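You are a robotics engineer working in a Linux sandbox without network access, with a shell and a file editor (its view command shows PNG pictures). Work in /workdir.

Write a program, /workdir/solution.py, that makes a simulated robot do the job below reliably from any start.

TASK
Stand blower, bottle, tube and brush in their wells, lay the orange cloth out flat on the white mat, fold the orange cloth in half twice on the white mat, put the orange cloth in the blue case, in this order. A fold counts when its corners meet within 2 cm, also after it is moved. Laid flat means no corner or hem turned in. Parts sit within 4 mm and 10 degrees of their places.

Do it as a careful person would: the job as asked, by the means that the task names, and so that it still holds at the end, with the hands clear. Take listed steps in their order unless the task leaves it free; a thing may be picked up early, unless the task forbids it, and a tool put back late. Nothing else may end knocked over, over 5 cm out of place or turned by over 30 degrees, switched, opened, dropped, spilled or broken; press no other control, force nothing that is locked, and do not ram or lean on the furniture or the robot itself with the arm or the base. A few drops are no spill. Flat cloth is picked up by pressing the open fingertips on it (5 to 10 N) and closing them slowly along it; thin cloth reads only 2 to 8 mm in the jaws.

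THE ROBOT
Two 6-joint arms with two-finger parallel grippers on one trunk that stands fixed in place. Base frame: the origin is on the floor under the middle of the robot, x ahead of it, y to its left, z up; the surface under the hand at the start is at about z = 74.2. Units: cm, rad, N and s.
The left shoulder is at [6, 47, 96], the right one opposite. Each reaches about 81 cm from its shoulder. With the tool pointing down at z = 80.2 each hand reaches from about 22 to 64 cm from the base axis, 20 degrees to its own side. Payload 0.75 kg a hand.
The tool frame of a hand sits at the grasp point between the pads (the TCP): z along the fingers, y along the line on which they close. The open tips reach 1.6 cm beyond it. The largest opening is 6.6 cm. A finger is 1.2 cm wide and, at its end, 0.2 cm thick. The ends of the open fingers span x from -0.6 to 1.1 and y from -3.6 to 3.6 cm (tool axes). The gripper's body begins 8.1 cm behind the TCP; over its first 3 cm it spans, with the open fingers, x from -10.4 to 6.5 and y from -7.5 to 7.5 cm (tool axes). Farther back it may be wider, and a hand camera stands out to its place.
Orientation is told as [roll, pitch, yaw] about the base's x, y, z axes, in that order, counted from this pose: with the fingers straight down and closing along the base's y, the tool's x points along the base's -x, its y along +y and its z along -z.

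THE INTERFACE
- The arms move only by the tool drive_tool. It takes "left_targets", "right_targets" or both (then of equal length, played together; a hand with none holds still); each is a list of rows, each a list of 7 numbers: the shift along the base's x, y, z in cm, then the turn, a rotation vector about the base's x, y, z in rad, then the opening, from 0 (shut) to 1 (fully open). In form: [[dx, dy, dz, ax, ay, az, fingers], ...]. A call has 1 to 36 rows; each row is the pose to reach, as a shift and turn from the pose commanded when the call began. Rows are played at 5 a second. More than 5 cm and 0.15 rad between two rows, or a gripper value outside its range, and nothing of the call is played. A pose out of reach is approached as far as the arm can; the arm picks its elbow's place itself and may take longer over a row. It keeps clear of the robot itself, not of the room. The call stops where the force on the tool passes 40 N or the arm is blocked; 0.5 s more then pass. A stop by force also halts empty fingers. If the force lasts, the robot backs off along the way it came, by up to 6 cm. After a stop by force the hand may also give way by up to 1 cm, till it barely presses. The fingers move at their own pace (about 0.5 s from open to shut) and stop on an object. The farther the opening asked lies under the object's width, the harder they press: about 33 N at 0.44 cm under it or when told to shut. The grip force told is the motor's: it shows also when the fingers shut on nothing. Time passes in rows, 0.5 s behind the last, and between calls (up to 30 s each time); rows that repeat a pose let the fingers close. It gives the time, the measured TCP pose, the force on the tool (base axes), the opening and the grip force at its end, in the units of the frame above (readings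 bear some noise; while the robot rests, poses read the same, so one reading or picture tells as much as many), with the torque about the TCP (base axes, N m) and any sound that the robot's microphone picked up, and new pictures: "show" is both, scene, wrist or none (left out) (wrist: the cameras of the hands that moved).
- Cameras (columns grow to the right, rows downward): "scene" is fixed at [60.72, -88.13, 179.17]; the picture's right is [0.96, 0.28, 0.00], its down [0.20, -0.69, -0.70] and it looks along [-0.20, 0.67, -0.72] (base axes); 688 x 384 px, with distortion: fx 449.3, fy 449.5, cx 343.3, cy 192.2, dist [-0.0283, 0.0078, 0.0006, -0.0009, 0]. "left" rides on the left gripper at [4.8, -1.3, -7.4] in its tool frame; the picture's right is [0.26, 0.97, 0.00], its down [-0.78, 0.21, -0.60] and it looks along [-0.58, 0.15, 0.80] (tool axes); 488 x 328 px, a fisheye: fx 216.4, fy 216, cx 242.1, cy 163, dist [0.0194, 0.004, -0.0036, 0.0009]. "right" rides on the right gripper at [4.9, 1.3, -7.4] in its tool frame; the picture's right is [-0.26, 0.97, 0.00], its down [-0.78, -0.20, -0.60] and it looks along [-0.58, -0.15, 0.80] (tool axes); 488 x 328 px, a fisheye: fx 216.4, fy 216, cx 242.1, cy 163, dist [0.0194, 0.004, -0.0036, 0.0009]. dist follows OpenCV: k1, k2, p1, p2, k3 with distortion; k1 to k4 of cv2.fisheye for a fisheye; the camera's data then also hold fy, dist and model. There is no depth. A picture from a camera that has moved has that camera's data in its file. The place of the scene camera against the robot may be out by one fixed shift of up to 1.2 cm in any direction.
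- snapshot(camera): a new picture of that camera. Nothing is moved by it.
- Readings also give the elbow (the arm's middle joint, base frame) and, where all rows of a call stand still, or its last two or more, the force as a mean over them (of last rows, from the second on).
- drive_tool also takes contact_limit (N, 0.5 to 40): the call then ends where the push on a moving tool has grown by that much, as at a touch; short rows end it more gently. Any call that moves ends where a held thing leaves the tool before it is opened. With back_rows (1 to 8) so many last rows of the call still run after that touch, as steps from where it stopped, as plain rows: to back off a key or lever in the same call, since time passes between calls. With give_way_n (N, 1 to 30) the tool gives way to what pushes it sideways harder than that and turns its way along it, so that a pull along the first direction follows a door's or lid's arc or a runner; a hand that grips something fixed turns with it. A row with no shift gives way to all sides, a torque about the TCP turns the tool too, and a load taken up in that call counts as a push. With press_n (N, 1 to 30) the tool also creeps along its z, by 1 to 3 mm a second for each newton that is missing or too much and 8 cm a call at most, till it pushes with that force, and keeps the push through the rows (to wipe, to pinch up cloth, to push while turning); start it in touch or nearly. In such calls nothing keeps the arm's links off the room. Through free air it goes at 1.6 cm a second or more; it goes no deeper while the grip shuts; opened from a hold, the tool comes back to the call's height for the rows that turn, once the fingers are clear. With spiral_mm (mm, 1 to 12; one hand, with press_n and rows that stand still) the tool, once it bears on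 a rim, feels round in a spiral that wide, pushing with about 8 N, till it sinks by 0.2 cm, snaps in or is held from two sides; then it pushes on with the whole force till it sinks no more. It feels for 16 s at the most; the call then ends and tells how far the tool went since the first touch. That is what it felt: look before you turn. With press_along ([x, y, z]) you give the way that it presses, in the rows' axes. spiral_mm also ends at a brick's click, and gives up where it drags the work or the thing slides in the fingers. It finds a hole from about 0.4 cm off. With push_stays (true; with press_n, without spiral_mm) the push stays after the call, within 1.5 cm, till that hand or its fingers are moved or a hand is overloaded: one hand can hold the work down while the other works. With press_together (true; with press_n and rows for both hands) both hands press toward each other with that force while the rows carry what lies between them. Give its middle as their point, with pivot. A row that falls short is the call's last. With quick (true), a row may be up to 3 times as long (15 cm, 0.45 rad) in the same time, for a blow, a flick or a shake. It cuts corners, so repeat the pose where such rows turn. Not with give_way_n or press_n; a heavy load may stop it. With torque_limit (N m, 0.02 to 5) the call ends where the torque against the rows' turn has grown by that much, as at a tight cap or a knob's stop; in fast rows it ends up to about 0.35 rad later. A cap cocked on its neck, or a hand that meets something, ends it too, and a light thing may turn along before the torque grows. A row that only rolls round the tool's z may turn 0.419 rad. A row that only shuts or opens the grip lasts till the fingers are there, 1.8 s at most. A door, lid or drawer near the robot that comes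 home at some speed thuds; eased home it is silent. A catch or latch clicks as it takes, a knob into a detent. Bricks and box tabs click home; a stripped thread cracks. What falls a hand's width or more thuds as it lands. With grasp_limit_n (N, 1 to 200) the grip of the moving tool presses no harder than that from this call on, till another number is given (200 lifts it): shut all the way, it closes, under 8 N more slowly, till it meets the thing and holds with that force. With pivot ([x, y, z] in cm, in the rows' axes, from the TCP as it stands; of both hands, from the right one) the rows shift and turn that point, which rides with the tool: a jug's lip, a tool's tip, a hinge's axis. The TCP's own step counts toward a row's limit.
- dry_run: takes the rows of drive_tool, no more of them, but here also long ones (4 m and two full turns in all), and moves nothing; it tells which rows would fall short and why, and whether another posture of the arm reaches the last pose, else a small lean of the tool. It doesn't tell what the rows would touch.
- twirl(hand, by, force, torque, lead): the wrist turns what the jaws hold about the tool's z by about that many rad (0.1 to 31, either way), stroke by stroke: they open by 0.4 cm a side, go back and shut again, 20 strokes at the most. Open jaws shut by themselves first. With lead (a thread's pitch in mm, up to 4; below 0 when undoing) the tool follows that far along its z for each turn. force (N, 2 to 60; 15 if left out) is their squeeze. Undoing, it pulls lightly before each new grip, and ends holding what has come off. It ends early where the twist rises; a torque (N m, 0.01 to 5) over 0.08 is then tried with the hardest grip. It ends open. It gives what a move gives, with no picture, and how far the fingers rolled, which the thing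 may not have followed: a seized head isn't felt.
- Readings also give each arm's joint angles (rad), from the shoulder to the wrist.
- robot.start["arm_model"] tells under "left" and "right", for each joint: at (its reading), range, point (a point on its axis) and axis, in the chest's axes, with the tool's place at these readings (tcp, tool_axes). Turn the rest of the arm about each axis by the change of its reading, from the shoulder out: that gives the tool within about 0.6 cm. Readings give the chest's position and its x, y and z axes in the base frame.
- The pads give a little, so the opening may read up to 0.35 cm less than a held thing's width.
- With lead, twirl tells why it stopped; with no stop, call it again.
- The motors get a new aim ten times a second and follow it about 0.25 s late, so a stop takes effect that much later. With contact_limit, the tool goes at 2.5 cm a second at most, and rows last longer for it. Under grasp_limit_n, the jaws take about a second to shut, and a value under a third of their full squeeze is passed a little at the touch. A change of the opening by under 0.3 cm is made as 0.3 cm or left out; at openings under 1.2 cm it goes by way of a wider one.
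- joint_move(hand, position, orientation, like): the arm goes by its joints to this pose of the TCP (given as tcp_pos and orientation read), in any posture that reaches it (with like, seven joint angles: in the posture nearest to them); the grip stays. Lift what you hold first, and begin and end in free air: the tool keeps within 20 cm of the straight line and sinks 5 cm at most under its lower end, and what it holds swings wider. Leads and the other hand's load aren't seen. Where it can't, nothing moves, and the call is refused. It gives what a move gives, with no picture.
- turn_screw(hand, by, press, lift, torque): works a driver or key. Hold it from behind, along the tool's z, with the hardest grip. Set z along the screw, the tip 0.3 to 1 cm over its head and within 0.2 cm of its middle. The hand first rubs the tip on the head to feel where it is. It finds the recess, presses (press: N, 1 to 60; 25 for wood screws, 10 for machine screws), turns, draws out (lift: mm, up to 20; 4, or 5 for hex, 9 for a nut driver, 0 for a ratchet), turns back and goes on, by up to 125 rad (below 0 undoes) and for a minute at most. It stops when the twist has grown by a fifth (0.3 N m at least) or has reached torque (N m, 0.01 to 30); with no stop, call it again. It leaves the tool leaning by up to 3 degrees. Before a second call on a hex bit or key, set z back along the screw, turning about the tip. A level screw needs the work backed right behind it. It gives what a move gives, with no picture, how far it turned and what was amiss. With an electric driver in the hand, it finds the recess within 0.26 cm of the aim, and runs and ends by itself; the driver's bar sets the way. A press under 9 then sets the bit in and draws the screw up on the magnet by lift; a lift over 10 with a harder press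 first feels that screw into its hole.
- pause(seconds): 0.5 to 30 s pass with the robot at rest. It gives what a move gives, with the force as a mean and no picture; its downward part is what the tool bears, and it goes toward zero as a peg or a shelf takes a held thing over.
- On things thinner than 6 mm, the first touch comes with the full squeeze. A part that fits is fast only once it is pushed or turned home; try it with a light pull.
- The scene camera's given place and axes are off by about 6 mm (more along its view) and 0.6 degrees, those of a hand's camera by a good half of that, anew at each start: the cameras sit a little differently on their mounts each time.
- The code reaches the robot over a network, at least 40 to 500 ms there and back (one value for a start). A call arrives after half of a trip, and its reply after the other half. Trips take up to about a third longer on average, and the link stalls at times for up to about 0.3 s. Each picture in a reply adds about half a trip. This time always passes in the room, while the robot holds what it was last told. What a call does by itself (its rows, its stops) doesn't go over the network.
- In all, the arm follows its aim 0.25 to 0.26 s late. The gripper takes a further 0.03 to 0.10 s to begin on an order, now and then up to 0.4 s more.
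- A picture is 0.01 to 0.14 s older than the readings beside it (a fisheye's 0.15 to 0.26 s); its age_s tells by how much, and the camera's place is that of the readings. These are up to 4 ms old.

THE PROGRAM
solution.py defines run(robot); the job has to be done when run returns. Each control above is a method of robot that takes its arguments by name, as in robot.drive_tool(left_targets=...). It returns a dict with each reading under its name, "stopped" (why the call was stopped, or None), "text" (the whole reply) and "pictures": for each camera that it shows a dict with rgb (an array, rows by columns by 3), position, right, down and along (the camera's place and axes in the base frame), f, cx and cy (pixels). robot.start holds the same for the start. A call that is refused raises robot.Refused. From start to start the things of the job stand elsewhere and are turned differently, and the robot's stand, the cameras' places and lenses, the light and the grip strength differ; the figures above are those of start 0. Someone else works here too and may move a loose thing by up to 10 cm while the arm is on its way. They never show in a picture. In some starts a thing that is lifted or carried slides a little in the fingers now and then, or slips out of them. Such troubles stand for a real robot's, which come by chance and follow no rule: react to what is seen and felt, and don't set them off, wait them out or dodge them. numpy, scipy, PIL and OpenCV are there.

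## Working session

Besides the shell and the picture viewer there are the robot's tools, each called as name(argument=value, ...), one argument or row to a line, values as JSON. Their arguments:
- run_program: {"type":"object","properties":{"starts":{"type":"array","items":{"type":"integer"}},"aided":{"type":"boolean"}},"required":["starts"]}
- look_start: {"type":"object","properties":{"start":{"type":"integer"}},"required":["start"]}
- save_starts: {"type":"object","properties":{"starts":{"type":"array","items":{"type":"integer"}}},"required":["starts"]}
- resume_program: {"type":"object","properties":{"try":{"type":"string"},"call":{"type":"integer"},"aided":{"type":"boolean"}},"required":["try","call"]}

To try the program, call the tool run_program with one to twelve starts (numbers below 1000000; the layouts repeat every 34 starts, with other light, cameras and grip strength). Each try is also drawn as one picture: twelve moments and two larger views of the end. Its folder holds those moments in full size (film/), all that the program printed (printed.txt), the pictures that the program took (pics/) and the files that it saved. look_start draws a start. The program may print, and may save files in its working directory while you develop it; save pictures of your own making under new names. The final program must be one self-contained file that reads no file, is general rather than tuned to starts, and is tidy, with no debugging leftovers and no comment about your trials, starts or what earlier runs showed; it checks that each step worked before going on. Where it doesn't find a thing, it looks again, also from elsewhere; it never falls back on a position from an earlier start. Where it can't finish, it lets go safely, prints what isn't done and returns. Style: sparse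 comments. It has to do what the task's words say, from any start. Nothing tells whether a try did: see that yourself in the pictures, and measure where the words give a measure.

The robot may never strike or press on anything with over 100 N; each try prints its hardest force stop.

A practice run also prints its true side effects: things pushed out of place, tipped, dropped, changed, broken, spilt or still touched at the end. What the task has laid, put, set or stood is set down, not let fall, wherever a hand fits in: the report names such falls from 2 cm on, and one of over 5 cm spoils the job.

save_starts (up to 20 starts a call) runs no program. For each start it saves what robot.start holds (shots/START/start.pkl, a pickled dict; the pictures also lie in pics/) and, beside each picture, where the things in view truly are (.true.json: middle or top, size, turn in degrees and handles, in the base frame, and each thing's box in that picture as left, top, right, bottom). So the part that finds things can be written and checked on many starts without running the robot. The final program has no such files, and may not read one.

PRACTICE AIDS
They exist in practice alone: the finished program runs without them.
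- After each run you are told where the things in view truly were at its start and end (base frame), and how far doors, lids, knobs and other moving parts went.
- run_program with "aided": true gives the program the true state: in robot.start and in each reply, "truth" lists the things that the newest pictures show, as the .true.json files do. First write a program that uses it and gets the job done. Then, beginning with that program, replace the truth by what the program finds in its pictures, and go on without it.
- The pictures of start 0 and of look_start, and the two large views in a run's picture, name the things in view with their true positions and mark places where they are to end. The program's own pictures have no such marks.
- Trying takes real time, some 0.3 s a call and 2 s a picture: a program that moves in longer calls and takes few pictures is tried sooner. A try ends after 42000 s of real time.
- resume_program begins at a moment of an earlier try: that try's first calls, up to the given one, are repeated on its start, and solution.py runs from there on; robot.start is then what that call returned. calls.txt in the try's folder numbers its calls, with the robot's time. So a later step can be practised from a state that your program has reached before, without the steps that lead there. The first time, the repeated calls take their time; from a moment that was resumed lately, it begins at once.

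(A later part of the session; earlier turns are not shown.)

```bash
cd /workdir; python3 many.py 2
```

```text
runs/084_start3
SEEN 0 VARIANT {'in': 2, 'out': 2, 'seq': [[1, 0.7, 1.4], [-1, 1.4, 0.7], [1, 0.7, 0.7], [-1, 0.7, 0.7]]}
VAR {'in': 2, 'out': 2, 'seq': [[1, 0.7, 1.4], [-1, 1.4, 0.7], [1, 0.7, 0.7], [-1, 0.7, 0.7]]}
SEEN 0 666.5 area 852 True (1.0, 75.1) 0:0.91*3 1:0.74*0 2:0.76*1 3:0.76*2
lay 1 0.7 1.4 [0, 3]
down mid [45.84  5.51] 0:(12.9 -9.2 1.3) 1:(14.0 9.9 0.1) 2:(-14.9 14.2 0.3) 3:(-12.2 -15.1 0.1) pairs [19.17 29.22 29.42 25.81 36.35 36.21] [(0.25, 17.2), (0.23, 16.6)]
SEEN 1 707.8 area 785 True (0.91, 76.0) 0:0.54*3 1:0.23 2:0.61*1 3:0.82*2
   shape [28.15 26.69 29.02 29.22] [1.14 1.31 0.91 0.63] 1.38
laid mid [45.89  5.46] 0:(13.3 -12.5 1.3) 1:(13.8 13.2 0.1) 2:(-14.9 14.3 0.4) 3:(-12.2 -15.0 0.1) pairs [25.73 28.72 29.43 25.65 38.91 38.36] [] top 76.0
lay -1 1.4 0.7 [0, 0]
down mid [40.14  6.33] 0:(12.6 -13.1 0.8) 1:(14.6 13.9 0.3) 2:(-14.1 8.6 0.3) 3:(-13.2 -9.5 0.1) pairs [27.08 29.19 18.12 26.16 34.41 36.41] [(0.2, 16.6), (0.25, 17.5)] t
SEEN 2 752.4 area 709 True (0.83, 77.1) 0:0.00 1:0.34*3 2:0.00 3:0.01 4:0.75*1 5:0.13*2
   shape [29.36 26.03 28.71 23.54] [0.43 0.64 0.39 1.79] 0.89
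laid mid [40.09  6.41] 0:(12.4 -13.2 0.8) 1:(14.7 13.6 0.3) 2:(-14.2 11.0 0.1) 3:(-12.9 -11.4 0.1) pairs [26.9  29.03 22.44 25.37 35.9  37.31] [] top 77.1
lay 1 0.7 0.7 [0, 0]
down mid [46.07  7.03] 0:(14.2 -5.9 0.1) 1:(14.4 5.8 0.4) 2:(-14.7 11.6 0.1) 3:(-14.0 -11.6 0.2) pairs [11.71 29.67 23.21 28.77 33.79 33.31] [(0.25, 17.9), (0.17, 16.6)]
SEEN 3 792.4 area 699 True (0.83, 76.1) 0:0.86 1:0.64 2:0.48*1 3:0.87*2
   shape [27.84 22.61 29.68 26.76] [0.69 0.1  1.31 0.94] 1.07
laid mid [46.17  7.51] 0:(13.9 -9.3 0.1) 1:(14.5 9.2 0.1) 2:(-14.5 11.7 0.1) 3:(-14.0 -11.4 0.2) pairs [18.51 29.11 23.11 27.98 35.32 35.17] [] top 76.1
lay -1 0.7 0.7 [0, 0]
down mid [41.29  6.78] 0:(13.5 -11.9 0.1) 1:(11.7 11.2 0.2) 2:(-14.0 8.7 0.2) 3:(-11.2 -7.9 0.0) pairs [23.17 25.82 16.84 25.02 34.36 29.82] [(0.25, 17.5), (0.25, 16.1)]
SEEN 4 832.0 area 690 True (0.81, 76.7) 0:0.01 1:0.83 2:0.00*1 3:0.26
   shape [28.99 26.63 28.89 22.25] [1.89 0.91 2.03 1.32] 1.37
laid mid [40.77  6.98] 0:(13.7 -12.0 0.1) 1:(12.2 11.1 0.2) 2:(-14.6 9.6 1.2) 3:(-11.4 -8.6 0.1) pairs [23.15 26.86 18.51 25.33 35.62 30.74] [] top 76.7
runs/085_start3
SEEN 0 VARIANT {'in': 2, 'unpinch': 4.0, 'rate': 1.5, 'seq': [[1, 0.7, 1.4], [-1, 1.4, 0.7], [1, 0.7, 0.7], [-1, 0.7, 0.7]]}
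VAR {'in': 2, 'unpinch': 4.0, 'rate': 1.5, 'seq': [[1, 0.7, 1.4], [-1, 1.4, 0.7], [1, 0.7, 0.7], [-1, 0.7, 0.7]]}
SEEN 0 666.5 area 852 True (1.0, 75.1) 0:0.91*3 1:0.74*0 2:0.76*1 3:0.76*2
lay 1 0.7 1.4 [0, 3]
down mid [45.69  5.61] 0:(12.8 -9.2 1.3) 1:(14.0 10.0 0.1) 2:(-14.7 14.3 0.3) 3:(-12.1 -15.0 0.1) pairs [19.27 29.04 29.52 25.59 36.25 36.14] [(0.25, 17.6), (0.23, 17.5)]
SEEN 1 708.1 area 832 True (0.96, 75.5) 0:0.47*3 1:0.37*0 2:0.81*1 3:0.75*2
   shape [28.9  29.03 29.42 28.51] [1.28 0.93 0.46 0.33] 0.39
laid mid [46.12  5.86] 0:(14.5 -13.7 0.8) 1:(13.4 15.0 0.4) 2:(-15.4 13.9 0.5) 3:(-12.4 -15.2 0.1) pairs [28.72 28.82 29.26 26.95 40.69 39.72] [] top 75.5
lay -1 1.4 0.7 [0, 0]
down mid [40.54  6.01] 0:(13.4 -15.2 1.1) 1:(14.0 13.9 0.3) 2:(-14.8 8.9 0.1) 3:(-12.5 -7.5 0.1) pairs [29.22 29.15 16.55 27.04 37.03 34.13] [(0.23, 16.9), (0.25, 16.8)]
SEEN 2 748.9 area 791 True (0.92, 76.4) 0:0.00 1:0.02 2:0.47 3:0.85*1 4:0.79*2
   shape [29.46 29.35 28.19 26.22] [1.81 1.31 0.98 0.41] 0.68
laid mid [40.22  5.96] 0:(13.4 -15.0 1.2) 1:(14.4 13.9 0.2) 2:(-14.7 12.6 0.2) 3:(-13.0 -11.5 0.1) pairs [28.93 29.13 24.16 26.65 39.4  37.36] [] top 76.4
lay 1 0.7 0.7 [0, 0]
down mid [47.17  6.93] 0:(12.5 -9.7 0.4) 1:(12.7 8.0 0.1) 2:(-11.4 14.2 0.4) 3:(-13.9 -12.6 0.1) pairs [17.7  24.89 26.92 26.56 33.8  33.64] [(0.2, 16.8), (0.23, 17.3)] t
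SEEN 3 797.7 area 714 True (0.83, 78.0) 0:0.02*3 1:0.39*0 2:0.57*1 3:0.76*2
   shape [28.54 27.07 27.83 25.02] [2.1  0.52 0.73 1.49] 2.7
laid mid [46.92  7.13] 0:(12.3 -14.5 0.5) 1:(12.4 13.2 1.0) 2:(-11.0 14.0 0.3) 3:(-13.6 -12.8 0.1) pairs [27.7  23.42 26.93 25.96 36.81 36.78] [] top 78.0
lay -1 0.7 0.7 [0, 0]
LOST the cloth did not come between the fingers
SEEN 4 825.4 area 737 True (0.86, 77.9) 0:0.00 1:0.00 2:0.47*0 3:0.70*1 4:0.87*2
   shape [28.7  27.95 28.59 25.11] [1.33 0.83 0.91 1.98] 2.71
laid mid [46.62  6.86] 0:(12.2 -14.9 0.6) 1:(12.7 13.5 1.0) 2:(-11.0 14.1 0.1) 3:(-13.8 -12.7 0.1) pairs [28.41 23.72 26.95 26.1  37.14 37.28] [] top 77.9
```

View /workdir/v/a.png

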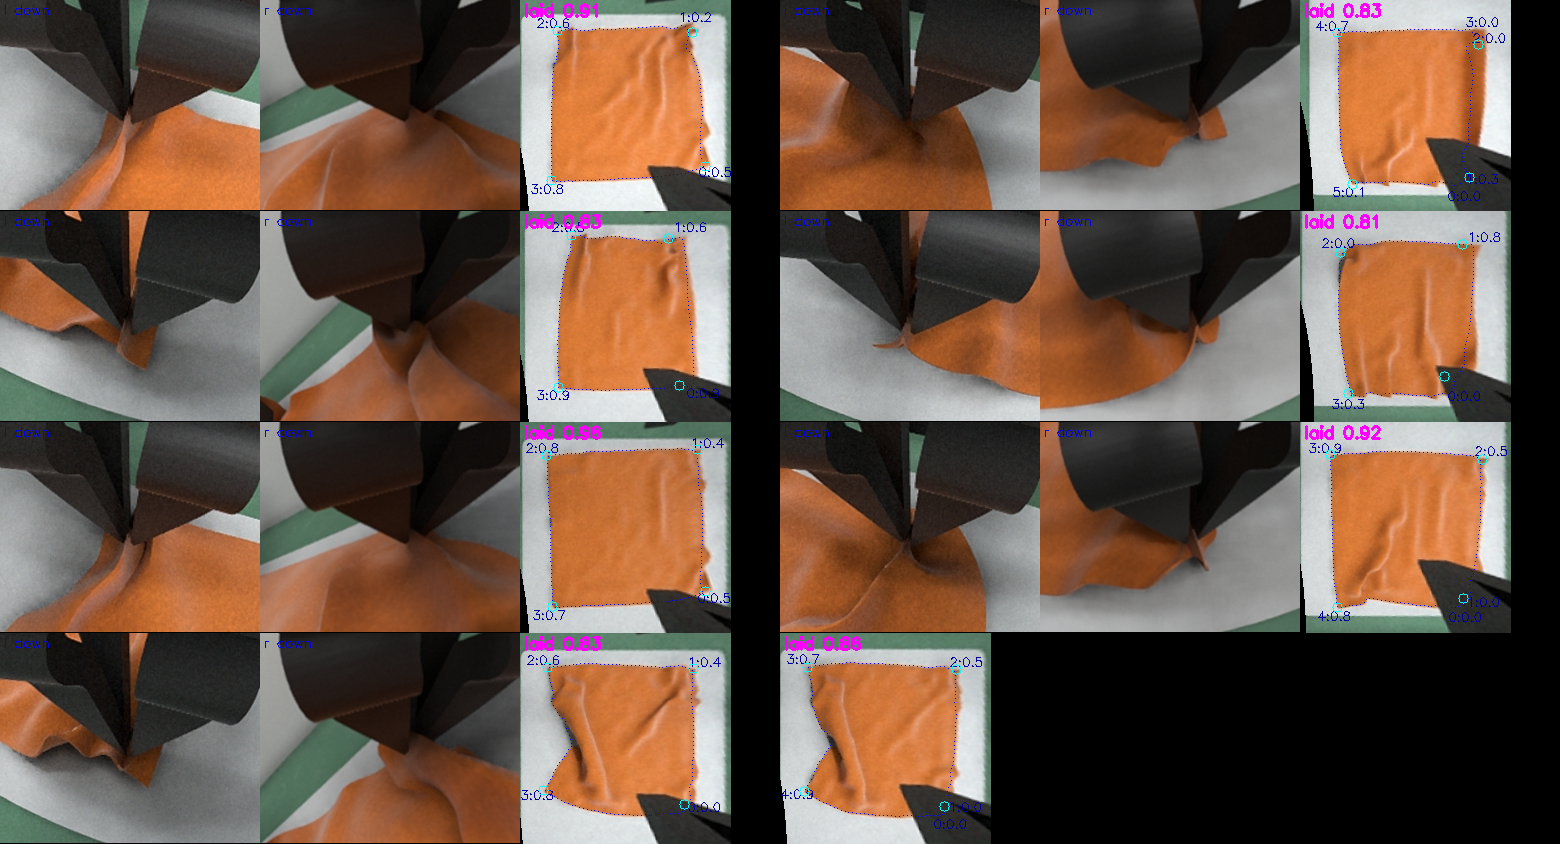

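```bash
cd /workdir; cat e39.py; for d in runs/05[5-9]_start3 runs/06*_start3 runs/07[01]_start3; do echo "== $d"; grep -h "VARIANT\|^free\| shut\|^stowed\|FAILED" $d/log.txt | cut -c1-200 | sed -e 's/mid \[[^]]*\]//' ; done 2>/dev/null | head -90
```

```text
def run(robot):
    e=Exp(robot,'/workdir/runs/029_start3/packed'); V=popq(); log('SEEN 0 VARIANT',V)
    def body(c):
        c.cloth_at=c.mat.point(2,0); c.first_fold(c.see_cloth()); ol=c.see_cloth(32); rel(c,'half'); log('CALL',c.ncalls)
        nr,fr,fl,nl=ol.quad(); B=c.right; v=unit(nl-nr); u=np.cross(v,UP); H=np.pi/2; o0=cc(c); hem=(nr+nl)/2
        g=Grip(hem+V.get('a',3.5)*u,bearing(v),6.5); A=next(a for a in c.arms[::-1] if c.can_take(a,g))
        w=V.get('w',4.2); R=attitude(bearing(u),V.get('tilt',.78),H)
        def at(x,z,w=w): return finger_pose(hem+x*u+z*UP,R,1,w)
        log(A.name,hem,o0.mean(0),c.room(at(-1.2,0.4)),B.reaches(at(-2,0),at(1.2,0),at(0,20)))
        c.touch_down({A:g},9); sh=np.r_[np.linspace(0,1,6)[1:],1]
        c.bear_down({A:[(np.zeros(3),(g.width+(V.get('stop',3.0)-g.width)*s)/6.6) for s in sh]},9,grasp_limit_n=200)
        log(' half',A.opening,A.tip-g.point,(cc(c)-o0)[:,1]); hem=hem+((A.tip-g.point)@v)*v
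        c.go(A,(A.pose[0]+7*UP,A.pose[1]),step=1.5); log(' off',(cc(c)-o0)[:,1],truth(c,'cloth')['top_z']); c.take_turn(B)
        c.go(B,at(-1,10),at(-1.5,3),grip=w/6.6); c.lower(B,at(-1.2,0),(1.2,.4))
        low=lambda: B.pose[0]+B.pose[1]@(TIP+[0,B.opening/2,0])-hem
        log(' landed',low(),B.force); wide(c,'front',B); d=V.get('d',1.3)
        c.go(B,at(d,.4),step=.6); log(' in',low(),B.force,(cc(c)-o0)[:,1]); wide(c,'in',B)
        c.go(B,at(d+.3,2.0),step=.6); wide(c,'lifted',B)
        c.follow({B:[at(d+.3+.3*s,2+.5*s,w*(1-s)) for s in np.linspace(0,1,7)[1:]]},{B:0.},rest=2,grasp_limit_n=200); c.call('pause',seconds=.5); log(' shut',B.opening,low(),(cc(c)-o0)[:,1],(cc(c)-o0)[:,0]); wide(c,f'shut {B.opening}',B)
        m=at_height(B.tip,MAT_Z); s=heading(H-V.get('slant',0))
        def go(*w,**k): c.go(B,*[(m+y*s+z*UP+[13*s[0],0,0]-R@TIP,R) for y,z in w],step=1.5,**k)
        c.go(B,(m+8*UP-R@TIP,R),step=1.5); log(' up',B.opening,(cc(c)-o0)[:,1]); wide(c,'up',B)
        go((3,23),rest=4); rel(c,'hang'); wide(c,'hang',B); snap(c,'hang')
        go((2.5,19),(-1,14),(-5,10),(-10,5.5)); go((-13.5,1.5)); rel(c,'down'); wide(c,'down',B)
        c.fingers({B:.2}); c.go(B,(B.pose[0]-2.5*u+1.5*UP,R),(B.pose[0]-3*u+8*UP,R),step=1); rel(c,'free')
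        topview(c,B,np.array(truth(c,'cloth')['centre']),'end',6)
    record(e.c,robot,body)
== runs/055_start3
free  0:(0.3 0.3 0.1) 1:(0.0 0.7 0.2) 2:(-0.7 0.4 0.5) 3:(0.3 -1.5 0.2) pairs [0.51 0.82 2.17 1.8  1.08 2.22] [] top 76.4
== runs/056_start3
FAILED 897.3 Traceback (most recent call last):
== runs/057_start3
== runs/058_start3
SEEN 0 VARIANT {'stop': 3.0, 'rise': 0.5}
 shut 0.33 0.22 [-1.6  1.   5.3] [ 2.7 -2.9 -3.2  3.1]
free  0:(0.5 1.1 0.3) 1:(0.3 -0.1 0.4) 2:(-0.6 -0.2 0.6) 3:(-0.1 -0.9 0.4) pairs [1.22 0.93 0.88 2.09 1.73 0.89] [] top 76.4
== runs/059_start3
SEEN 0 VARIANT {'stop': 3.0}
 shut 0.33 0.19 [ 0.9  2.2 13. ] [ 3.3 -1.5 -4.8  3.9]
free  0:(0.8 1.6 0.1) 1:(0.4 1.8 0.2) 2:(-1.9 -0.8 0.3) 3:(0.8 -2.6 0.2) pairs [0.42 3.33 3.22 4.3  3.54 4.42] [] top 77.3
== runs/060_start3
SEEN 0 VARIANT {'stop': 0, 'w': 5.0}
 shut 0.28 0.13 [-1.8 -5.6 10.5] [ 2.5 -1.2 -4.1  3. ]
free  0:(0.4 1.0 0.1) 1:(-0.6 -0.0 0.1) 2:(-2.3 -0.6 0.0) 3:(2.4 -0.3 0.1) pairs [1.41 1.81 4.71 2.39 3.14 3.01] [] top 77.5
== runs/061_start3
SEEN 0 VARIANT {'stop': 3.0, 'rise': 1.2, 'shift': 0.3}
 shut 0.3 0.7 [2.4 3.3 0.3] [ 2.5 -3.2 -3.5  3.3]
free  0:(0.4 0.8 0.3) 1:(0.2 -0.2 1.6) 2:(-0.7 -0.3 1.9) 3:(0.0 -0.4 0.2) pairs [1.65 0.95 1.84 1.27 2.23 1.43] [] top 76.5
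== runs/062_start3
SEEN 0 VARIANT {'stop': 3.3, 'rise': 1.0, 'hem': 4.5, 'shift': 0.3}
 shut 0.3 0.6 [ 2.6  5.  -0.8] [ 3.5 -3.3 -3.7  3.4]
free  0:(0.1 0.9 0.1) 1:(1.1 0.3 0.2) 2:(-1.9 -0.2 0.5) 3:(0.8 -1.1 0.1) pairs [1.09 3.06 2.87 2.09 2.4  1.44] [] top 76.6
== runs/063_start3
SEEN 0 VARIANT {'stop': 3.0, 'rise': 1.0, 'hem': 2.8, 'shift': 0.1}
 shut 0.38 0.31 [-2.4 -3.7  1.3] [ 2.1 -3.4 -3.8  2.9]
free  0:(0.4 1.1 0.3) 1:(0.2 0.0 0.4) 2:(-1.0 -0.4 0.4) 3:(0.4 -0.7 0.3) pairs [1.12 1.26 1.44 1.8  2.05 0.73] [] top 77.0
== runs/064_start3
SEEN 0 VARIANT {'stop': 3.0, 'rise': 1.8, 'hem': 2.0}
 shut 0.33 0.9 [ 2.1  3.8 -0.2] [ 1.8 -3.9 -4.4  3.2]
free  0:(1.4 2.8 0.2) 1:(-0.3 -0.5 0.3) 2:(-1.3 -0.9 0.7) 3:(0.1 -1.4 0.2) pairs [3.8  1.15 1.54 4.4  4.69 0.9 ] [] top 76.5
== runs/065_start3
SEEN 0 VARIANT {'stop': 2.5, 'rise': 1.2, 'hem': 2.0, 'w': 5.0}
 shut 0.2 0.32 [1.3 1.5 1.5] [ 1.5  0.  -2.5  1.5]
free  0:(-1.0 -12.2 0.1) 1:(0.9 13.0 0.4) 2:(-1.4 -0.8 0.1) 3:(1.7 -0.1 1.4) pairs [25.27 13.99  3.43 12.47 11.41 13.16] [] top 79.0
== runs/066_start3
SEEN 0 VARIANT {'stop': 4.0, 'rise': 1.2, 'hem': 2.0}
 shut 0.9 0.78 [-0.2 -0.7  0.5] [ 1.6 -3.3 -3.8  1.6]
free  0:(-1.1 -5.4 0.1) 1:(3.6 11.0 0.1) 2:(-4.8 -6.3 0.3) 3:(2.5 0.8 1.0) pairs [17.06 19.23 10.21  7.23  3.81 10.3 ] [] top 78.0
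== runs/067_start3
SEEN 0 VARIANT {}
 shut 0.0 [-1.34 -0.1   8.52] [ 0.7 -1.9 -2.   0.7]
free  0:(-0.1 -13.9 0.1) 1:(0.4 13.3 0.1) 2:(-0.1 13.6 0.6) 3:(-0.2 -13.1 0.2) pairs [27.2   0.71 26.7   0.83 27.5  26.41] [] top 77.3
== runs/068_start3
SEEN 0 VARIANT {}
 shut 0.23 [ 1.72 -0.11  2.35] [ 1.6 -1.2 -1.5  1.8] [-1.3 -1.1 -1.2 -1.3]
free  0:(-1.9 1.6 0.2) 1:(-1.2 3.4 0.1) 2:(-2.1 4.5 0.4) 3:(5.0 -9.6 1.3) pairs [ 1.93  1.45 15.81 13.2   2.91 14.45] [(1.35, 0.1)] top 77.2
== runs/069_start3
SEEN 0 VARIANT {}
 shut 0.23 [ 1.89 -0.16  2.28] [ 2.4 -2.7 -2.8  2.4] [-1.5 -2.  -2.1 -1.4]
FAILED 776.5 ^^^^^^^^^^^^^^^^^^^^^^^^^^^^^^^^^^^^^^^^^^^^^^^^^^^^^^
== runs/070_start3
SEEN 0 VARIANT {}
 shut [(0.3, ([ 0.07, -0.05,  0.7 ])), (0.42, ([0.12, 0.  , 0.83]))] [-0.12 -0.7  -1.   -0.02]
free  0:(0.3 2.5 0.4) 1:(-0.3 -0.7 0.1) 2:(-0.5 -2.5 0.5) 3:(0.5 0.6 0.4) pairs [3.27 1.85 3.26 1.91 5.06 1.56] [] top 76.4
== runs/071_start3
SEEN 0 VARIANT {}
 shut [(0.33, ([-0.14,  0.12,  0.25])), (0.38, ([0.14, 0.25, 0.78]))] [ 0.2 -0.2 -0.4  1. ]
free  0:(0.4 1.3 0.1) 1:(-0.2 0.5 0.1) 2:(-1.0 0.4 1.2) 3:(1.0 -2.1 1.0) pairs [1.   1.36 3.21 3.57 1.99 3.  ] [] top 76.7
stowed  0:(0.6 0.2 0.5) 1:(-0.4 -0.1 0.3) 2:(-1.0 0.1 0.9) 3:(0.8 -0.1 0.3) pairs [1.1  0.87 1.91 0.49 1.66 1.2 ] [] top 78.4
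```

```bash
cd /workdir; sed -n 1,62p src/d_items.py; sed -n 133,146p src/d_items.py; grep -h "half\|hang\|down" runs/070_start3/log.txt runs/071_start3/log.txt runs/068_start3/log.txt| cut -c1-200
```

```text
# ---------------------------------------------------------------- handling the items

PAD = np.array([0.26, 0.0, 0.6])
HAND_CORNERS = np.array([*itertools.product((-10.4, 6.5), (-7.5, 7.5), (-8.1, -12, -16, -20)), (7.5, 0, -6.5)])


class Lost(Trouble):
    """A thing is no longer where it was seen or held."""


def hand_gap(pose, opening, balls):
    """How near the hand comes to balls given as rows of (x, y, z, radius)."""
    x, y, z = ((balls[:, :3] - pose[0]) @ pose[1]).T
    back, out = TIP[2] - z, np.abs(y) - opening / 2
    finger = np.max([np.abs(x - 0.26) - 0.5 - 0.3 * np.clip(back, 0, 6), -out, 0.9 * (out - 0.3 - 0.45 * np.maximum(back, 0)), -back], 0)
    body = np.max([x - 6.5, -10.4 - x, np.abs(y) - 7.5, z + 8.1], 0)
    camera = norm(np.c_[x - 5.2, y / 1.5, z + 8.5]) - 3
    return np.min(np.min([finger, body, camera], 0) - balls[:, 3], initial=9.0)


class ItemHands(Cell):
    """Finds the items, brings them over to the right hand by way of the mat and stands them in their wells."""

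    def __init__(self, robot):
        super().__init__(robot)
        self.items, self.packed = kit(), []
        self.case = None
        self.heap = np.zeros((0, 4))
        self.held = self.holder = None

    # -- looking

    def take_turn(self, arm):
        other = self.left if arm is self.right else self.right
        if norm(other.pose[0] - self.home(other)[0]) > 3:
            self.park(other)

    def rise(self, arm, z=89.0):
        p, R = arm.pose
        if p[2] < z - 0.5:
            self.go(arm, (at_height(p, z), R))

    def viewpoint(self, arm, target, height, swing=0.0, back=0.25, dip=0.42):
        """A pose from which the target shows well clear of the fingers, or None."""
        yaw = bearing(target - arm.shoulder) + swing
        for back in np.arange(back, 1.6, 0.1):
            R = attitude(yaw, max(np.arctan(back) - dip, -0.15))
            pose = at_height(target - back * height * heading(yaw), TABLE_Z + height) - R @ arm.mount[0], R
            if arm.reaches(pose) and self.room(pose) > 1:
                return pose
        return None

    def look_at(self, arm, target, height=27.0, swing=0.0):
        pose = self.viewpoint(arm, target, height, swing)
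        if pose is None:
            return None
        self.take_turn(arm)
        self.rise(arm)
        self.go(arm, pose, grip=1.0, step=3.5, rest=2)
        return self.look(arm)
    # -- planning

    def room(self, pose):
        """How far the hand's body keeps from the table, the case, the walls and the robot's stand."""
        corners = pose[0] + HAND_CORNERS @ pose[1].T
        x, y = self.mat.local(corners).T
        below = np.where(self.case.gap(corners) < 5, Case.RIM - 1.5, TABLE_Z) if self.case else Case.RIM
        stand = np.maximum(corners[:, 0] - STAND_X, corners[:, 2] - STAND_Z)
        return min(FAR_WALL - x.max(), SIDE_WALL - y.max(), np.min(corners[:, 2] - below), stand.min())

    def obstacles(self, but=None):
        return np.vstack([self.heap] + [item.spheres() for item in self.items if item is not but and item.foot is not None])

    @staticmethod
  down [ 0.05  0.02  0.18 74.37 11.1 ] [ 0.02  0.11 -0.31 74.36  8.8 ]
  hang mid [23.27  4.33] 0:(0.5 -14.7 3.5) 1:(0.5 14.4 4.0) 2:(-1.3 14.6 4.2) 3:(0.2 -14.4 4.1) pairs [29.1   1.82 29.04  0.73 29.36 28.8 ] [(0.25, 16.7), (0.23, 16.6)] top 92.9
  down mid [31.02  4.23] 0:(0.5 -15.2 0.1) 1:(-0.1 14.7 0.1) 2:(-0.6 15.0 0.4) 3:(0.3 -14.6 0.1) pairs [29.91  0.66 29.62  0.63 30.22 29.3 ] [(0.25, 16.8), (0.23, 16.3)] top 76.9
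half mid [30.92  4.18] 0:(0.5 -15.1 0.1) 1:(-0.1 14.7 0.1) 2:(-0.6 15.0 0.5) 3:(0.3 -14.5 0.1) pairs [29.81  0.71 29.52  0.63 30.12 29.2 ] [] top 75.7
  down [ 0.11 -0.08 -0.3  74.39 14.4 ]
hang mid [23.42 13.23] 0:(1.3 -0.2 3.4) 1:(-0.1 -0.3 5.0) 2:(-1.7 0.7 5.2) 3:(0.6 -0.3 5.1) pairs [2.13 1.9  2.51 1.84 3.61 0.71] [(0.3, 32.6), (0.42, 10.9)] top 93.8
down mid [27.62  7.91] 0:(0.5 1.2 0.3) 1:(-0.3 -0.2 0.1) 2:(-0.7 -0.5 0.5) 3:(0.6 -0.7 0.2) pairs [1.62 0.64 1.35 1.91 2.09 1.03] [(0.3, 32.8), (0.4, 33.0)] top 78.2
  down [ 0.14 -0.09  0.54 74.35 12.7 ] [ 0.15  0.19 -0.51 74.33  8.9 ]
  hang mid [23.32  4.53] 0:(0.4 -14.8 3.2) 1:(0.6 14.4 3.8) 2:(-1.1 14.7 3.9) 3:(0.2 -14.4 3.8) pairs [29.21  1.73 29.13  0.75 29.55 28.8 ] [(0.25, 17.2), (0.25, 16.9)] top 92.7
  down mid [30.94  4.28] 0:(0.4 -15.1 0.1) 1:(0.2 14.7 0.1) 2:(-0.5 15.0 0.3) 3:(0.1 -14.5 0.1) pairs [29.8   0.79 29.51  0.67 30.11 29.2 ] [(0.25, 17.4), (0.25, 16.6)] top 76.9
half mid [30.92  4.28] 0:(0.4 -15.1 0.1) 1:(0.1 14.7 0.1) 2:(-0.5 15.0 0.4) 3:(0.1 -14.5 0.1) pairs [29.8   0.73 29.51  0.67 30.11 29.2 ] [] top 75.8
  down [ 0.   -0.2  -0.34 74.39 14.1 ]
hang mid [24.37 13.53] 0:(1.5 -0.3 3.9) 1:(0.0 -0.2 5.0) 2:(-1.8 0.9 5.1) 3:(0.2 -0.5 5.8) pairs [1.86 2.11 2.54 2.31 3.71 0.88] [(0.33, 24.4), (0.38, 33.3)] top 94.3
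down mid [28.34  7.73] 0:(0.3 1.2 0.2) 1:(-0.3 0.4 0.2) 2:(-1.1 0.4 1.3) 3:(0.9 -2.1 1.1) pairs [1.   1.36 3.21 3.47 1.95 2.92] [(0.33, 23.8), (0.38, 33.2)] top 78.8
  down [ 0.21  0.19  1.92 74.49  7.7 ]
  down [ 0.01 -0.19  0.43 74.35 11.6 ] [ 0.09  0.14 -0.31 74.36  7.9 ]
  hang mid [30.29  2.76] 0:(0.5 -14.8 2.8) 1:(0.6 14.4 4.1) 2:(-1.3 14.8 4.2) 3:(0.2 -14.4 3.5) pairs [29.23  1.94 29.25  0.86 29.69 28.81] [(0.25, 18.2), (0.23, 18.1)] top 93.0
  down mid [38.14  2.18] 0:(0.6 -15.1 0.1) 1:(-0.2 14.7 0.1) 2:(-0.9 15.0 0.3) 3:(0.5 -14.5 0.1) pairs [29.81  0.7  29.53  0.63 30.14 29.21] [(0.25, 18.0), (0.23, 18.0)] top 76.9
half mid [38.04  2.21] 0:(0.6 -15.1 0.1) 1:(-0.2 14.7 0.1) 2:(-0.9 14.9 0.4) 3:(0.5 -14.6 0.1) pairs [29.71  0.73 29.53  0.54 30.04 29.21] [] top 75.8
  down [ 0.08  0.38  0.81 74.65 10.1 ]
  down [ 0.38  0.06  0.08 74.64  9.4 ]
 half 2.85 [0.64 0.34 0.46] [ 2.5 -1.6 -1.9  2.7]
hang mid [30.89  4.03] 0:(-1.0 0.2 13.4) 1:(0.6 -0.3 12.4) 2:(-0.2 0.2 13.7) 3:(0.6 -0.2 14.4) pairs [1.95 1.61 1.14 1.93 0.85 2.  ] [(0.23, 32.8)] top 98.5
down mid [32.57 -4.14] 0:(-1.9 1.8 0.2) 1:(-1.1 3.3 0.2) 2:(-2.0 4.3 0.4) 3:(4.9 -9.4 1.1) pairs [ 1.7   1.36 15.36 13.13  2.51 14.07] [(0.23, 32.9)] top 77.3
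```

```bash
cd /workdir; python3 - <<'E'
s=open('src/g_fold.py').read()
s=s.replace('''across, way = unit(middles[0] - middles[1]), self.mat.R[:, 0]''','''across, way = unit(middles[0] - middles[1]), heading(self.mat.yaw + V.get("slant", 0))''')
s=s.replace('''        turn = wrap(bearing(self.mat.R[:, 1]) - bearing(across))
''','''        if "end" in V: end = self.mat.point(*V["end"])  #D
        turn = wrap(bearing(way) + np.pi / 2 - bearing(across))
''')
open('src/g_fold.py','w').write(s)
E
cat >> dev.py <<'E'
def glide(c,routes,grips=None,step=1.5,rest=1,**k):
    routes={a:[a.pose]+list(r) for a,r in routes.items()}; paths={a:[] for a in routes}
    for leg in range(len(next(iter(routes.values())))-1):
        n=int(max(max(norm(r[leg+1][0]-r[leg][0])/step,norm(rotvec(r[leg+1][1]@r[leg][1].T))/.09) for r in routes.values()))+1
        for a,r in routes.items():
            (p,R),(q,S)=r[leg:leg+2]; p=p+R@TIP; q=q+S@TIP
            for s in np.linspace(0,1,n+1)[1:]:
                T=rot(s*rotvec(S@R.T))@R; paths[a].append((p+s*(q-p)-T@TIP,T))
    return c.follow(paths,grips,rest,**k)
def relu(c,tag,u):
    if not truth(c,'cloth'): return
    o=cc(c); m=o.mean(0); v=np.cross(UP,u)
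    log(f'{tag:8}',' '.join(f'{i}:({(p-m)@u:.1f} {(p-m)@v:.1f} {p[2]-MAT_Z:.1f})' for i,p in enumerate(o)),'max',round(float(pairs(c).max()),1),[a.opening for a in c.arms],'top',truth(c,'cloth')['top_z'])
E
cat > e45.py <<'E'
def fold2(c,ol):
    A,B=c.arms; H=np.pi/2
    nr,fr,fl,nl=ol.quad(V['slant']); v=unit(nl+fl-nr-fr); u=np.cross(v,UP); o0=cc(c); hem,far=(nr+nl)/2,(fr+fl)/2; cl=bearing(v)
    relu(c,'half',u)
    g=Grip(hem+V.get('a',5.5)*u,cl,6.5); Rl=attitude(bearing(u),-V.get('away',.3)); g.pose=(g.point-Rl@TIP,Rl)
    w=V.get('w',3.5); tilt=V.get('tilt',.75); R=attitude(bearing(u),tilt,H)
    def at(x,z,w=w): return finger_pose(hem+x*u+z*UP,R,1,w)
    log(hem,far,A.reach(g.pose),A.reaches(g.pose),c.room(at(-1.2,0.4)),B.reaches(at(-2,0),at(1.2,0),at(0,20)),hands_gap(g.pose,at(1.5,2)))
    c.touch_down({A:g},V.get('press',9)); sh=np.r_[np.linspace(0,1,6)[1:],1]
    c.bear_down({A:[(np.zeros(3),(g.width+(V.get('stop',3.0)-g.width)*s)/6.6) for s in sh]},V.get('press',9),grasp_limit_n=200)
    log(' ridge',A.opening,(A.tip-g.point)@v,(cc(c)-o0)@v); hem=hem+((A.tip-g.point)@v)*v
    if not V.get('stay',1): c.go(A,(A.pose[0]+7*UP,A.pose[1]),A.hand(far+10*UP,cl),step=1.5); log(' off',(cc(c)-o0)@v)
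    c.go(B,at(-6,10),at(-2.5,3),grip=w/6.6); c.lower(B,at(-1.2,0),(1.2,.4))
    low=lambda: (B.pose[0]+B.pose[1]@(TIP+[0,B.opening/2,0])-hem)@np.array([u,v,UP]).T
    log(' landed',low()); wide(c,'front',B); d=V.get('d',1.3)
    c.go(B,at(d,.4),at(d+.3,2.0),step=.6); wide(c,'in',B)
    c.follow({B:[at(d+.3+.3*s,2+.5*s,w*(1-s)) for s in np.linspace(0,1,7)[1:]]},{B:0.},rest=2,grasp_limit_n=200); c.call('pause',seconds=.5); log(' shut',B.opening,low(),(cc(c)-o0)@v,(cc(c)-o0)@u); wide(c,f'shut {B.opening}',B)
    if V.get('stay',1): c.lift_off([A])
    g=Grip(far-V.get('c',2.2)*u,cl,V.get('cw',5.0)); assert c.can_take(A,g)
    c.take_turn=lambda a:None; c.outline=Still(); c.pinch({A:g},7,200); relu(c,'pinched',u); wide(c,'C',A)
    P={a:at_height(a.tip,MAT_Z) for a in c.arms}; P[A]=P[A]-.3*u; way=-v; go=V.get('go',4)
    def lay(*places,**k):
        glide(c,{A:[A.hand(P[A]+(go-b)*way+z*UP,cl,-l*.4*way) for b,z,l,r in places],
                 B:[(P[B]+(go-b)*way+(z+V.get('dz',.6))*UP-(S:=attitude(bearing(u),tilt,H*(1-r)))@TIP,S) for b,z,l,r in places]},**k)
    r=V.get('roll',0)
    lay((go,4,0,0),(go,16,0,0),(22,17,0,0),rest=4); relu(c,'hang',u); snap(c,'hang',B)
    lay((20.5,14,0,0),(16,11,0,.25*r)); relu(c,'touch',u)
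    lay((8,5,0,.6*r)); relu(c,'low',u); wide(c,'low',B)
    lay((3,3.5,.3,.85*r),(0,1.6,1,r)); relu(c,'down',u); wide(c,'down',B)
    c.fingers({B:.2}); c.go(B,(B.pose[0]-2.5*u+1.0*UP,B.pose[1]),(B.pose[0]-4*u+8*UP,B.pose[1]),step=1); relu(c,'B free',u)
    c.fingers({A:.2}); c.go(A,(A.pose[0]-3*A.pose[1][:,2],A.pose[1]),(A.pose[0]+8*UP+2*way,A.pose[1]),step=1); relu(c,'free',u)
    c.cloth_at=(hem+far)/2+(go-7)*way; del c.take_turn
def run(robot):
    e=Exp(robot,'/workdir/runs/029_start3/packed'); V.update(popq()); log('SEEN 0 VARIANT',V)
    def show(c):
        o=seen(c,27); SNAPS.append(draw_note(NOTES[-1],0,210,14,o)); sheet(SNAPS,'sheet.png',6); return o
    def body(c):
        c.cloth_at=c.mat.point(2,0); c.first_fold(c.see_cloth()); ol=top(c,'half',32)
        fold2(c,ol); o=show(c); side(c,c.left,cc(c).mean(0),'corners',-.5)
    record(e.c,robot,body)
E
echo '[{"slant":0.6,"end":[4,4]}]' > queue.json; ./build.sh e45.py
```

```text
(no output)
```

resume_program(
  try="045_start3",
  call=388,
  aided=true,
)

```text
start 3: the program ran to its end; ended at 785 s after 62 calls; force stops 0; side effects: none; picture: runs/086_start3/film.png
truly, at the start (base frame, cm): black air blower middle [65.7, 27.0, 79.4], turned -166.0 degrees; white spray bottle middle [56.9, 35.1, 79.1], turned 154.0 degrees; yellow swab tube middle [44.6, 55.5, 78.2], turned 93.0 degrees; red keyboard brush middle [54.5, 29.1, 78.6], turned -87.0 degrees; orange cloth middle [31.4, 35.8, 75.7], its own corners [[27.6, 35.3, 74.1], [34.2, 29.2, 74.1], [34.2, 30.2, 76.7], [34.9, 48.3, 74.2]], 24% lying open; white mat top [43.5, 6.0, 74.2], turned -90.0 degrees; blue case top [37.0, -27.5, 74.4], turned -90.0 degrees; blue case middle [40.2, -27.5, 75.5], turned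 -90.0 degrees
truly, at the end (base frame, cm): black air blower middle [51.3, -19.9, 79.8], turned 75.0 degrees; white spray bottle middle [51.5, -26.3, 79.5], turned 95.0 degrees; yellow swab tube middle [51.3, -31.6, 78.6], turned 29.0 degrees; red keyboard brush middle [51.4, -36.6, 79.0], turned -137.0 degrees; orange cloth middle [43.4, 6.7, 75.0], its own corners [[33.9, 7.2, 74.6], [34.4, 11.2, 74.3], [33.8, 10.3, 74.6], [34.5, 5.2, 75.2]], 26% lying open; white mat top [43.5, 6.0, 74.2], turned -90.0 degrees; blue case top [36.8, -27.9, 74.4], turned -90.0 degrees; blue case middle [40.0, -27.9, 75.5], turned -90.0 degrees
```

```bash
cd /workdir; python3 many.py 1
```

```text
runs/086_start3
SEEN 0 VARIANT {'slant': 0.6, 'end': [4, 4]}
SEEN 0 666.5 area 852 True (1.0, 75.1) 0:0.92*3 1:0.66*0 2:0.78*1 3:0.62*2
SEEN 1 703.8 area 415 True (0.51, 75.7) 0:0.81*3 1:0.78 2:0.89 3:0.26*2
   shape [14.05 28.7  14.37 29.74] [ 0.84 -0.09  0.13  0.19] 0.4
half mid [37.69  2.71] 0:(9.3 -11.8 0.1) 1:(-8.8 11.8 0.1) 2:(-9.4 11.4 0.3) 3:(8.9 -11.6 0.1) pairs [29.74  0.75 29.39  0.45 29.8  29.34] [] top 75.7
half     0:(0.2 -15.0 0.1) 1:(0.2 14.8 0.1) 2:(-0.5 14.8 0.3) 3:(0.1 -14.6 0.1) max 29.8 [6.6, 6.6] top 75.7
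[37.25  2.35 74.2 ] [48.5  11.02 74.2 ] 55.31 True 0.16 True 2.03
 ridge 2.95 -0.29 [ 1.44 -2.14 -2.26  1.66]
 landed [-1.3  -0.05  0.3 ]
 shut 0.2 [ 1.86 -0.14  2.57] [ 1.43 -2.14 -2.26  1.72] [-0.55 -0.5  -0.34 -0.44]
pinched  0:(0.0 -13.1 0.1) 1:(0.2 12.8 0.1) 2:(-0.1 12.6 0.7) 3:(-0.2 -12.3 0.2) max 25.9 [0.3, 0.2] top 78.2
hang     0:(-0.9 -2.3 4.6) 1:(1.7 1.2 4.2) 2:(0.5 3.0 5.0) 3:(-1.3 -2.0 6.5) max 5.5 [0.3, 0.2] top 93.6
touch    0:(-0.8 -1.9 0.1) 1:(1.7 2.0 0.1) 2:(0.6 3.2 0.4) 3:(-1.5 -3.3 0.6) max 6.8 [0.3, 0.2] top 87.8
low      0:(-0.9 -1.0 0.2) 1:(1.9 2.1 0.1) 2:(0.6 1.9 0.3) 3:(-1.6 -3.0 0.8) max 6.2 [0.3, 0.2] top 82.1
down     0:(-1.0 -0.8 0.4) 1:(1.8 2.0 0.1) 2:(0.9 1.6 0.4) 3:(-1.7 -2.8 1.0) max 6.0 [0.3, 0.2] top 79.0
B free   0:(-1.0 -0.8 0.4) 1:(1.8 2.0 0.1) 2:(0.9 1.6 0.4) 3:(-1.7 -2.8 0.9) max 6.1 [0.3, 1.3] top 79.0
free     0:(-1.0 -0.9 0.4) 1:(1.9 2.0 0.1) 2:(0.8 1.7 0.4) 3:(-1.7 -2.8 1.0) max 6.1 [1.35, 1.3] top 78.3
SEEN 2 777.8 area 208 True (0.26, 78.3) 0:0.83 1:0.40 2:0.63 3:0.00*2
   sides [15.13 10.88 16.27 16.83] [1.12 0.02 0.46 1.99] 1.62 pairs [4.04 1.12 5.18 2.17 3.1  6.07] own [[33.9, 7.2, 74.6], [34.4, 11.2, 74.3], [33.8, 10.3, 74.6], [34.5,
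corners mid [34.04  8.53] 0:(-0.2 -1.3 0.4) 1:(0.2 2.7 0.1) 2:(-0.4 1.8 0.4) 3:(0.4 -3.3 1.0) pairs [4.04 1.12 5.18 2.17 3.1  6.07] [] top 78.3
```

View /workdir/v/a.png

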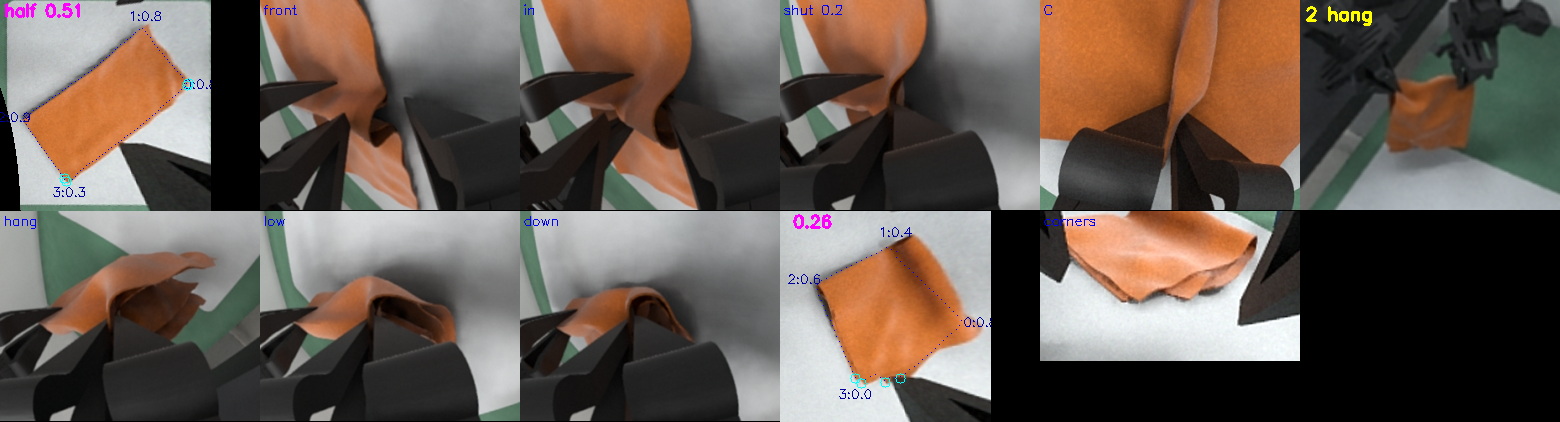

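```bash
cd /workdir; cat > e46.py <<'E'
def fold2(c,ol):
    A,B=c.arms; H=np.pi/2
    nr,fr,fl,nl=ol.quad(V['slant']); v=unit(nl+fl-nr-fr); u=np.cross(v,UP); o0=cc(c); hem,far=(nr+nl)/2,(fr+fl)/2; cl=bearing(v)
    hem=hem+V.get('bias',0)*v
    g=Grip(hem+V.get('a',5.5)*u,cl,6.5); Rl=attitude(bearing(u),-V.get('away',.3)); g.pose=(g.point-Rl@TIP,Rl)
    w=V.get('w',4.6); tilt=V.get('tilt',.7); R=attitude(bearing(u),tilt); d=V.get('d',2.2); h=V.get('h',.8)
    def at(x,z): return hem+x*u+z*UP-R@TIP,R
    log(A.reach(g.pose),A.reaches(g.pose),c.room(at(d,0.4)),B.reaches(at(-2,0),at(1.2,0),at(0,20)),hands_gap(g.pose,at(d,h)))
    c.touch_down({A:g},V.get('press',9)); sh=np.r_[np.linspace(0,1,6)[1:],1]
    c.bear_down({A:[(np.zeros(3),(g.width+(V.get('stop',2.7)-g.width)*s)/6.6) for s in sh]},V.get('press',9),grasp_limit_n=200)
    log(' ridge',A.opening,(A.tip-g.point)@v,(cc(c)-o0)@v); hem=hem+((A.tip-g.point)@v)*v
    c.go(B,at(-6,10),at(-2.5,3),grip=w/6.6); c.go(B,at(d-1.5,h+.7),step=1); c.go(B,at(d,h),step=.8); wide(c,'open',B)
    c.fingers({B:0.},rows=5,grasp_limit_n=200); c.call('pause',seconds=.5); log(' shut',B.opening,(B.tip-hem)@np.array([u,v,UP]).T,(cc(c)-o0)@v); wide(c,f'shut {B.opening}',B)
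    c.lift_off([A])
    g=Grip(far-V.get('c',2.2)*u,cl,V.get('cw',5.0)); assert c.can_take(A,g)
    c.take_turn=lambda a:None; c.outline=Still(); c.pinch({A:g},7,200); relu(c,'pinched',u)
    P={a:at_height(a.tip,MAT_Z) for a in c.arms}; P[A]=P[A]-.3*u; way=-v; go=V.get('go',4)
    def lay(*places,**k):
        glide(c,{A:[A.hand(P[A]+(go-b)*way+z*UP,cl,-l*.4*way) for b,z,l in places],
                 B:[(P[B]+(go-b)*way+(z+V.get('dz',0))*UP-(S:=rot(u*l*V.get('roll',.4))@R)@TIP,S) for b,z,l in places]},**k)
    lay((go,4,0),(go,16,0),(22,17,0),rest=4); relu(c,'hang',u); snap(c,'hang',B)
    lay((20.5,14,0),(16,11,0)); relu(c,'touch',u)
    lay((8,5,.3),(3,3.2,.7),(0,V.get('low',1.2),1)); relu(c,'down',u); wide(c,'down',B)
    c.fingers({A:.2}); c.go(A,(A.pose[0]-3*A.pose[1][:,2],A.pose[1]),(A.pose[0]+8*UP+2*way,A.pose[1]),step=1); relu(c,'A free',u)
    if V.get('iron',1):
        p=at_height(B.tip,MAT_Z)+V.get('from',4)*v+(V.get('inset',1.6)-d)*u
        g=Grip(p,cl,0.0); Rl=A.hand(p,cl,.45*way)[1]; g.pose=(p-Rl@TIP,Rl); log(' gap',hands_gap(g.pose,B.pose),hands_gap((g.pose[0]+10*UP,Rl),B.pose))
        c.go(A,(g.pose[0]+7*UP+5*v,Rl),(g.pose[0]+2.5*UP+v,Rl),(g.pose[0]+.8*UP,Rl),grip=0.,step=1.5); c.land([A],V.get('F',2)); relu(c,'landed',u)
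        c.bear_down({A:[(x*v,0.) for x in np.arange(.7,V.get('run',9.5),.7)]},V.get('F',2)); relu(c,'ironed',u); log(A.force,B.force); wide(c,'ironed',B); c.lift_off([A])
    c.fingers({B:.2}); c.go(B,(B.pose[0]-3.5*B.pose[1][:,2],B.pose[1]),(B.pose[0]-4*u+8*UP,B.pose[1]),step=1); relu(c,'free',u)
    c.cloth_at=(hem+far)/2+(go-7)*way; del c.take_turn
def run(robot):
    e=Exp(robot,'/workdir/runs/029_start3/packed'); V.update(slant=.6,end=[4,4]); V.update(popq()); log('SEEN 0 VARIANT',V)
    def show(c):
        o=seen(c,27); SNAPS.append(draw_note(NOTES[-1],0,210,14,o)); sheet(SNAPS,'sheet.png',6); return o
    def body(c):
        c.cloth_at=c.mat.point(2,0); c.first_fold(c.see_cloth()); ol=c.see_cloth(32)
        fold2(c,ol); o=show(c); side(c,c.right,cc(c).mean(0),'corners',.9)
    record(e.c,robot,body)
E
echo '[{}]' > queue.json; ./build.sh e46.py
```

```text
(no output)
```

resume_program(
  try="045_start3",
  call=388,
  aided=true,
)

```text
start 3: the program ran to its end; ended at 799 s after 68 calls; force stops 0; side effects: none; picture: runs/087_start3/film.png
truly, at the start (base frame, cm): black air blower middle [65.7, 27.0, 79.4], turned -166.0 degrees; white spray bottle middle [56.9, 35.1, 79.1], turned 154.0 degrees; yellow swab tube middle [44.6, 55.5, 78.2], turned 93.0 degrees; red keyboard brush middle [54.5, 29.1, 78.6], turned -87.0 degrees; orange cloth middle [31.4, 35.8, 75.7], its own corners [[27.6, 35.3, 74.1], [34.2, 29.2, 74.1], [34.2, 30.2, 76.7], [34.9, 48.3, 74.2]], 24% lying open; white mat top [43.5, 6.0, 74.2], turned -90.0 degrees; blue case top [37.0, -27.5, 74.4], turned -90.0 degrees; blue case middle [40.2, -27.5, 75.5], turned -90.0 degrees
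truly, at the end (base frame, cm): black air blower middle [51.3, -19.9, 79.8], turned 75.0 degrees; white spray bottle middle [51.5, -26.3, 79.5], turned 95.0 degrees; yellow swab tube middle [51.3, -31.6, 78.6], turned 29.0 degrees; red keyboard brush middle [51.4, -36.6, 79.0], turned -137.0 degrees; orange cloth middle [40.5, -0.5, 74.7], its own corners [[31.1, 3.0, 74.3], [30.9, 2.5, 74.4], [30.7, 2.3, 74.7], [31.7, 1.1, 74.3]], 26% lying open; white mat top [43.5, 6.0, 74.2], turned -90.0 degrees; blue case top [36.8, -27.9, 74.4], turned -90.0 degrees; blue case middle [40.0, -27.9, 75.5], turned -90.0 degrees
```

```bash
cd /workdir; python3 many.py 1
```

```text
runs/087_start3
SEEN 0 VARIANT {'slant': 0.6, 'end': [4, 4]}
SEEN 0 666.5 area 852 True (1.0, 75.1) 0:0.92*3 1:0.64*0 2:0.78*1 3:0.62*2
SEEN 1 703.2 area 419 True (0.51, 75.6) 0:0.89*0 1:0.87 2:0.86 3:0.15*1
55.37 True 2.13 True 1.05
 ridge 2.73 -0.22 [ 1.53 -2.35 -2.49  1.47]
 shut 0.4 [2.37 0.02 0.99] [ 2.59 -3.51 -3.95  3.15]
pinched  0:(-0.4 -11.7 0.1) 1:(0.6 11.3 0.1) 2:(0.2 11.2 0.5) 3:(-0.4 -10.8 0.3) max 23.1 [0.35, 0.4] top 77.7
hang     0:(0.1 -0.7 3.8) 1:(0.3 -0.2 4.4) 2:(-0.5 1.8 4.8) 3:(0.1 -0.9 5.4) max 2.8 [0.35, 0.4] top 93.3
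touch    0:(-0.1 -0.3 0.1) 1:(0.4 0.6 0.1) 2:(-0.5 2.1 0.1) 3:(0.1 -2.4 0.7) max 4.6 [0.35, 0.4] top 87.8
down     0:(0.3 0.5 0.1) 1:(0.2 0.4 0.2) 2:(-0.5 0.2 0.4) 3:(-0.0 -1.1 0.1) max 1.7 [0.38, 0.4] top 78.1
A free   0:(0.3 0.5 0.1) 1:(0.2 0.4 0.2) 2:(-0.5 0.1 0.4) 3:(-0.0 -1.0 0.1) max 1.6 [1.35, 0.4] top 78.1
 gap 3.24 4.46
landed   0:(0.4 0.6 0.1) 1:(0.2 0.4 0.2) 2:(-0.5 0.0 0.5) 3:(-0.0 -1.0 0.1) max 1.7 [0.0, 0.4] top 78.1
ironed   0:(0.4 0.5 0.0) 1:(0.2 0.4 0.1) 2:(-0.5 0.3 0.2) 3:(-0.0 -1.2 0.1) max 1.7 [0.0, 0.4] top 78.1
[ 2.1 -3.1  2.5] [-0.5  2.1  2.4]
free     0:(0.3 0.5 0.4) 1:(-0.1 0.1 0.7) 2:(-0.3 0.5 1.6) 3:(0.1 -1.2 1.0) max 1.9 [0.0, 1.3] top 86.1
SEEN 2 792.5 area 206 True (0.26, 77.3) 0:0.73 1:0.95 2:0.65 3:0.47*1
   sides [14.72 14.55 14.62 13.61] [0.42 0.36 0.63 0.21] 0.15 pairs [0.55 0.41 1.61 1.99 0.9  1.62] own [[31.1, 3.0, 74.3], [30.9, 2.5, 74.4], [30.7, 2.3, 74.7], [31.7, 1
corners mid [30.99  2.28] 0:(0.0 0.8 0.1) 1:(-0.2 0.3 0.2) 2:(-0.4 0.1 0.5) 3:(0.6 -1.1 0.1) pairs [0.55 0.41 1.61 1.99 0.9  1.62] [] top 77.3
```

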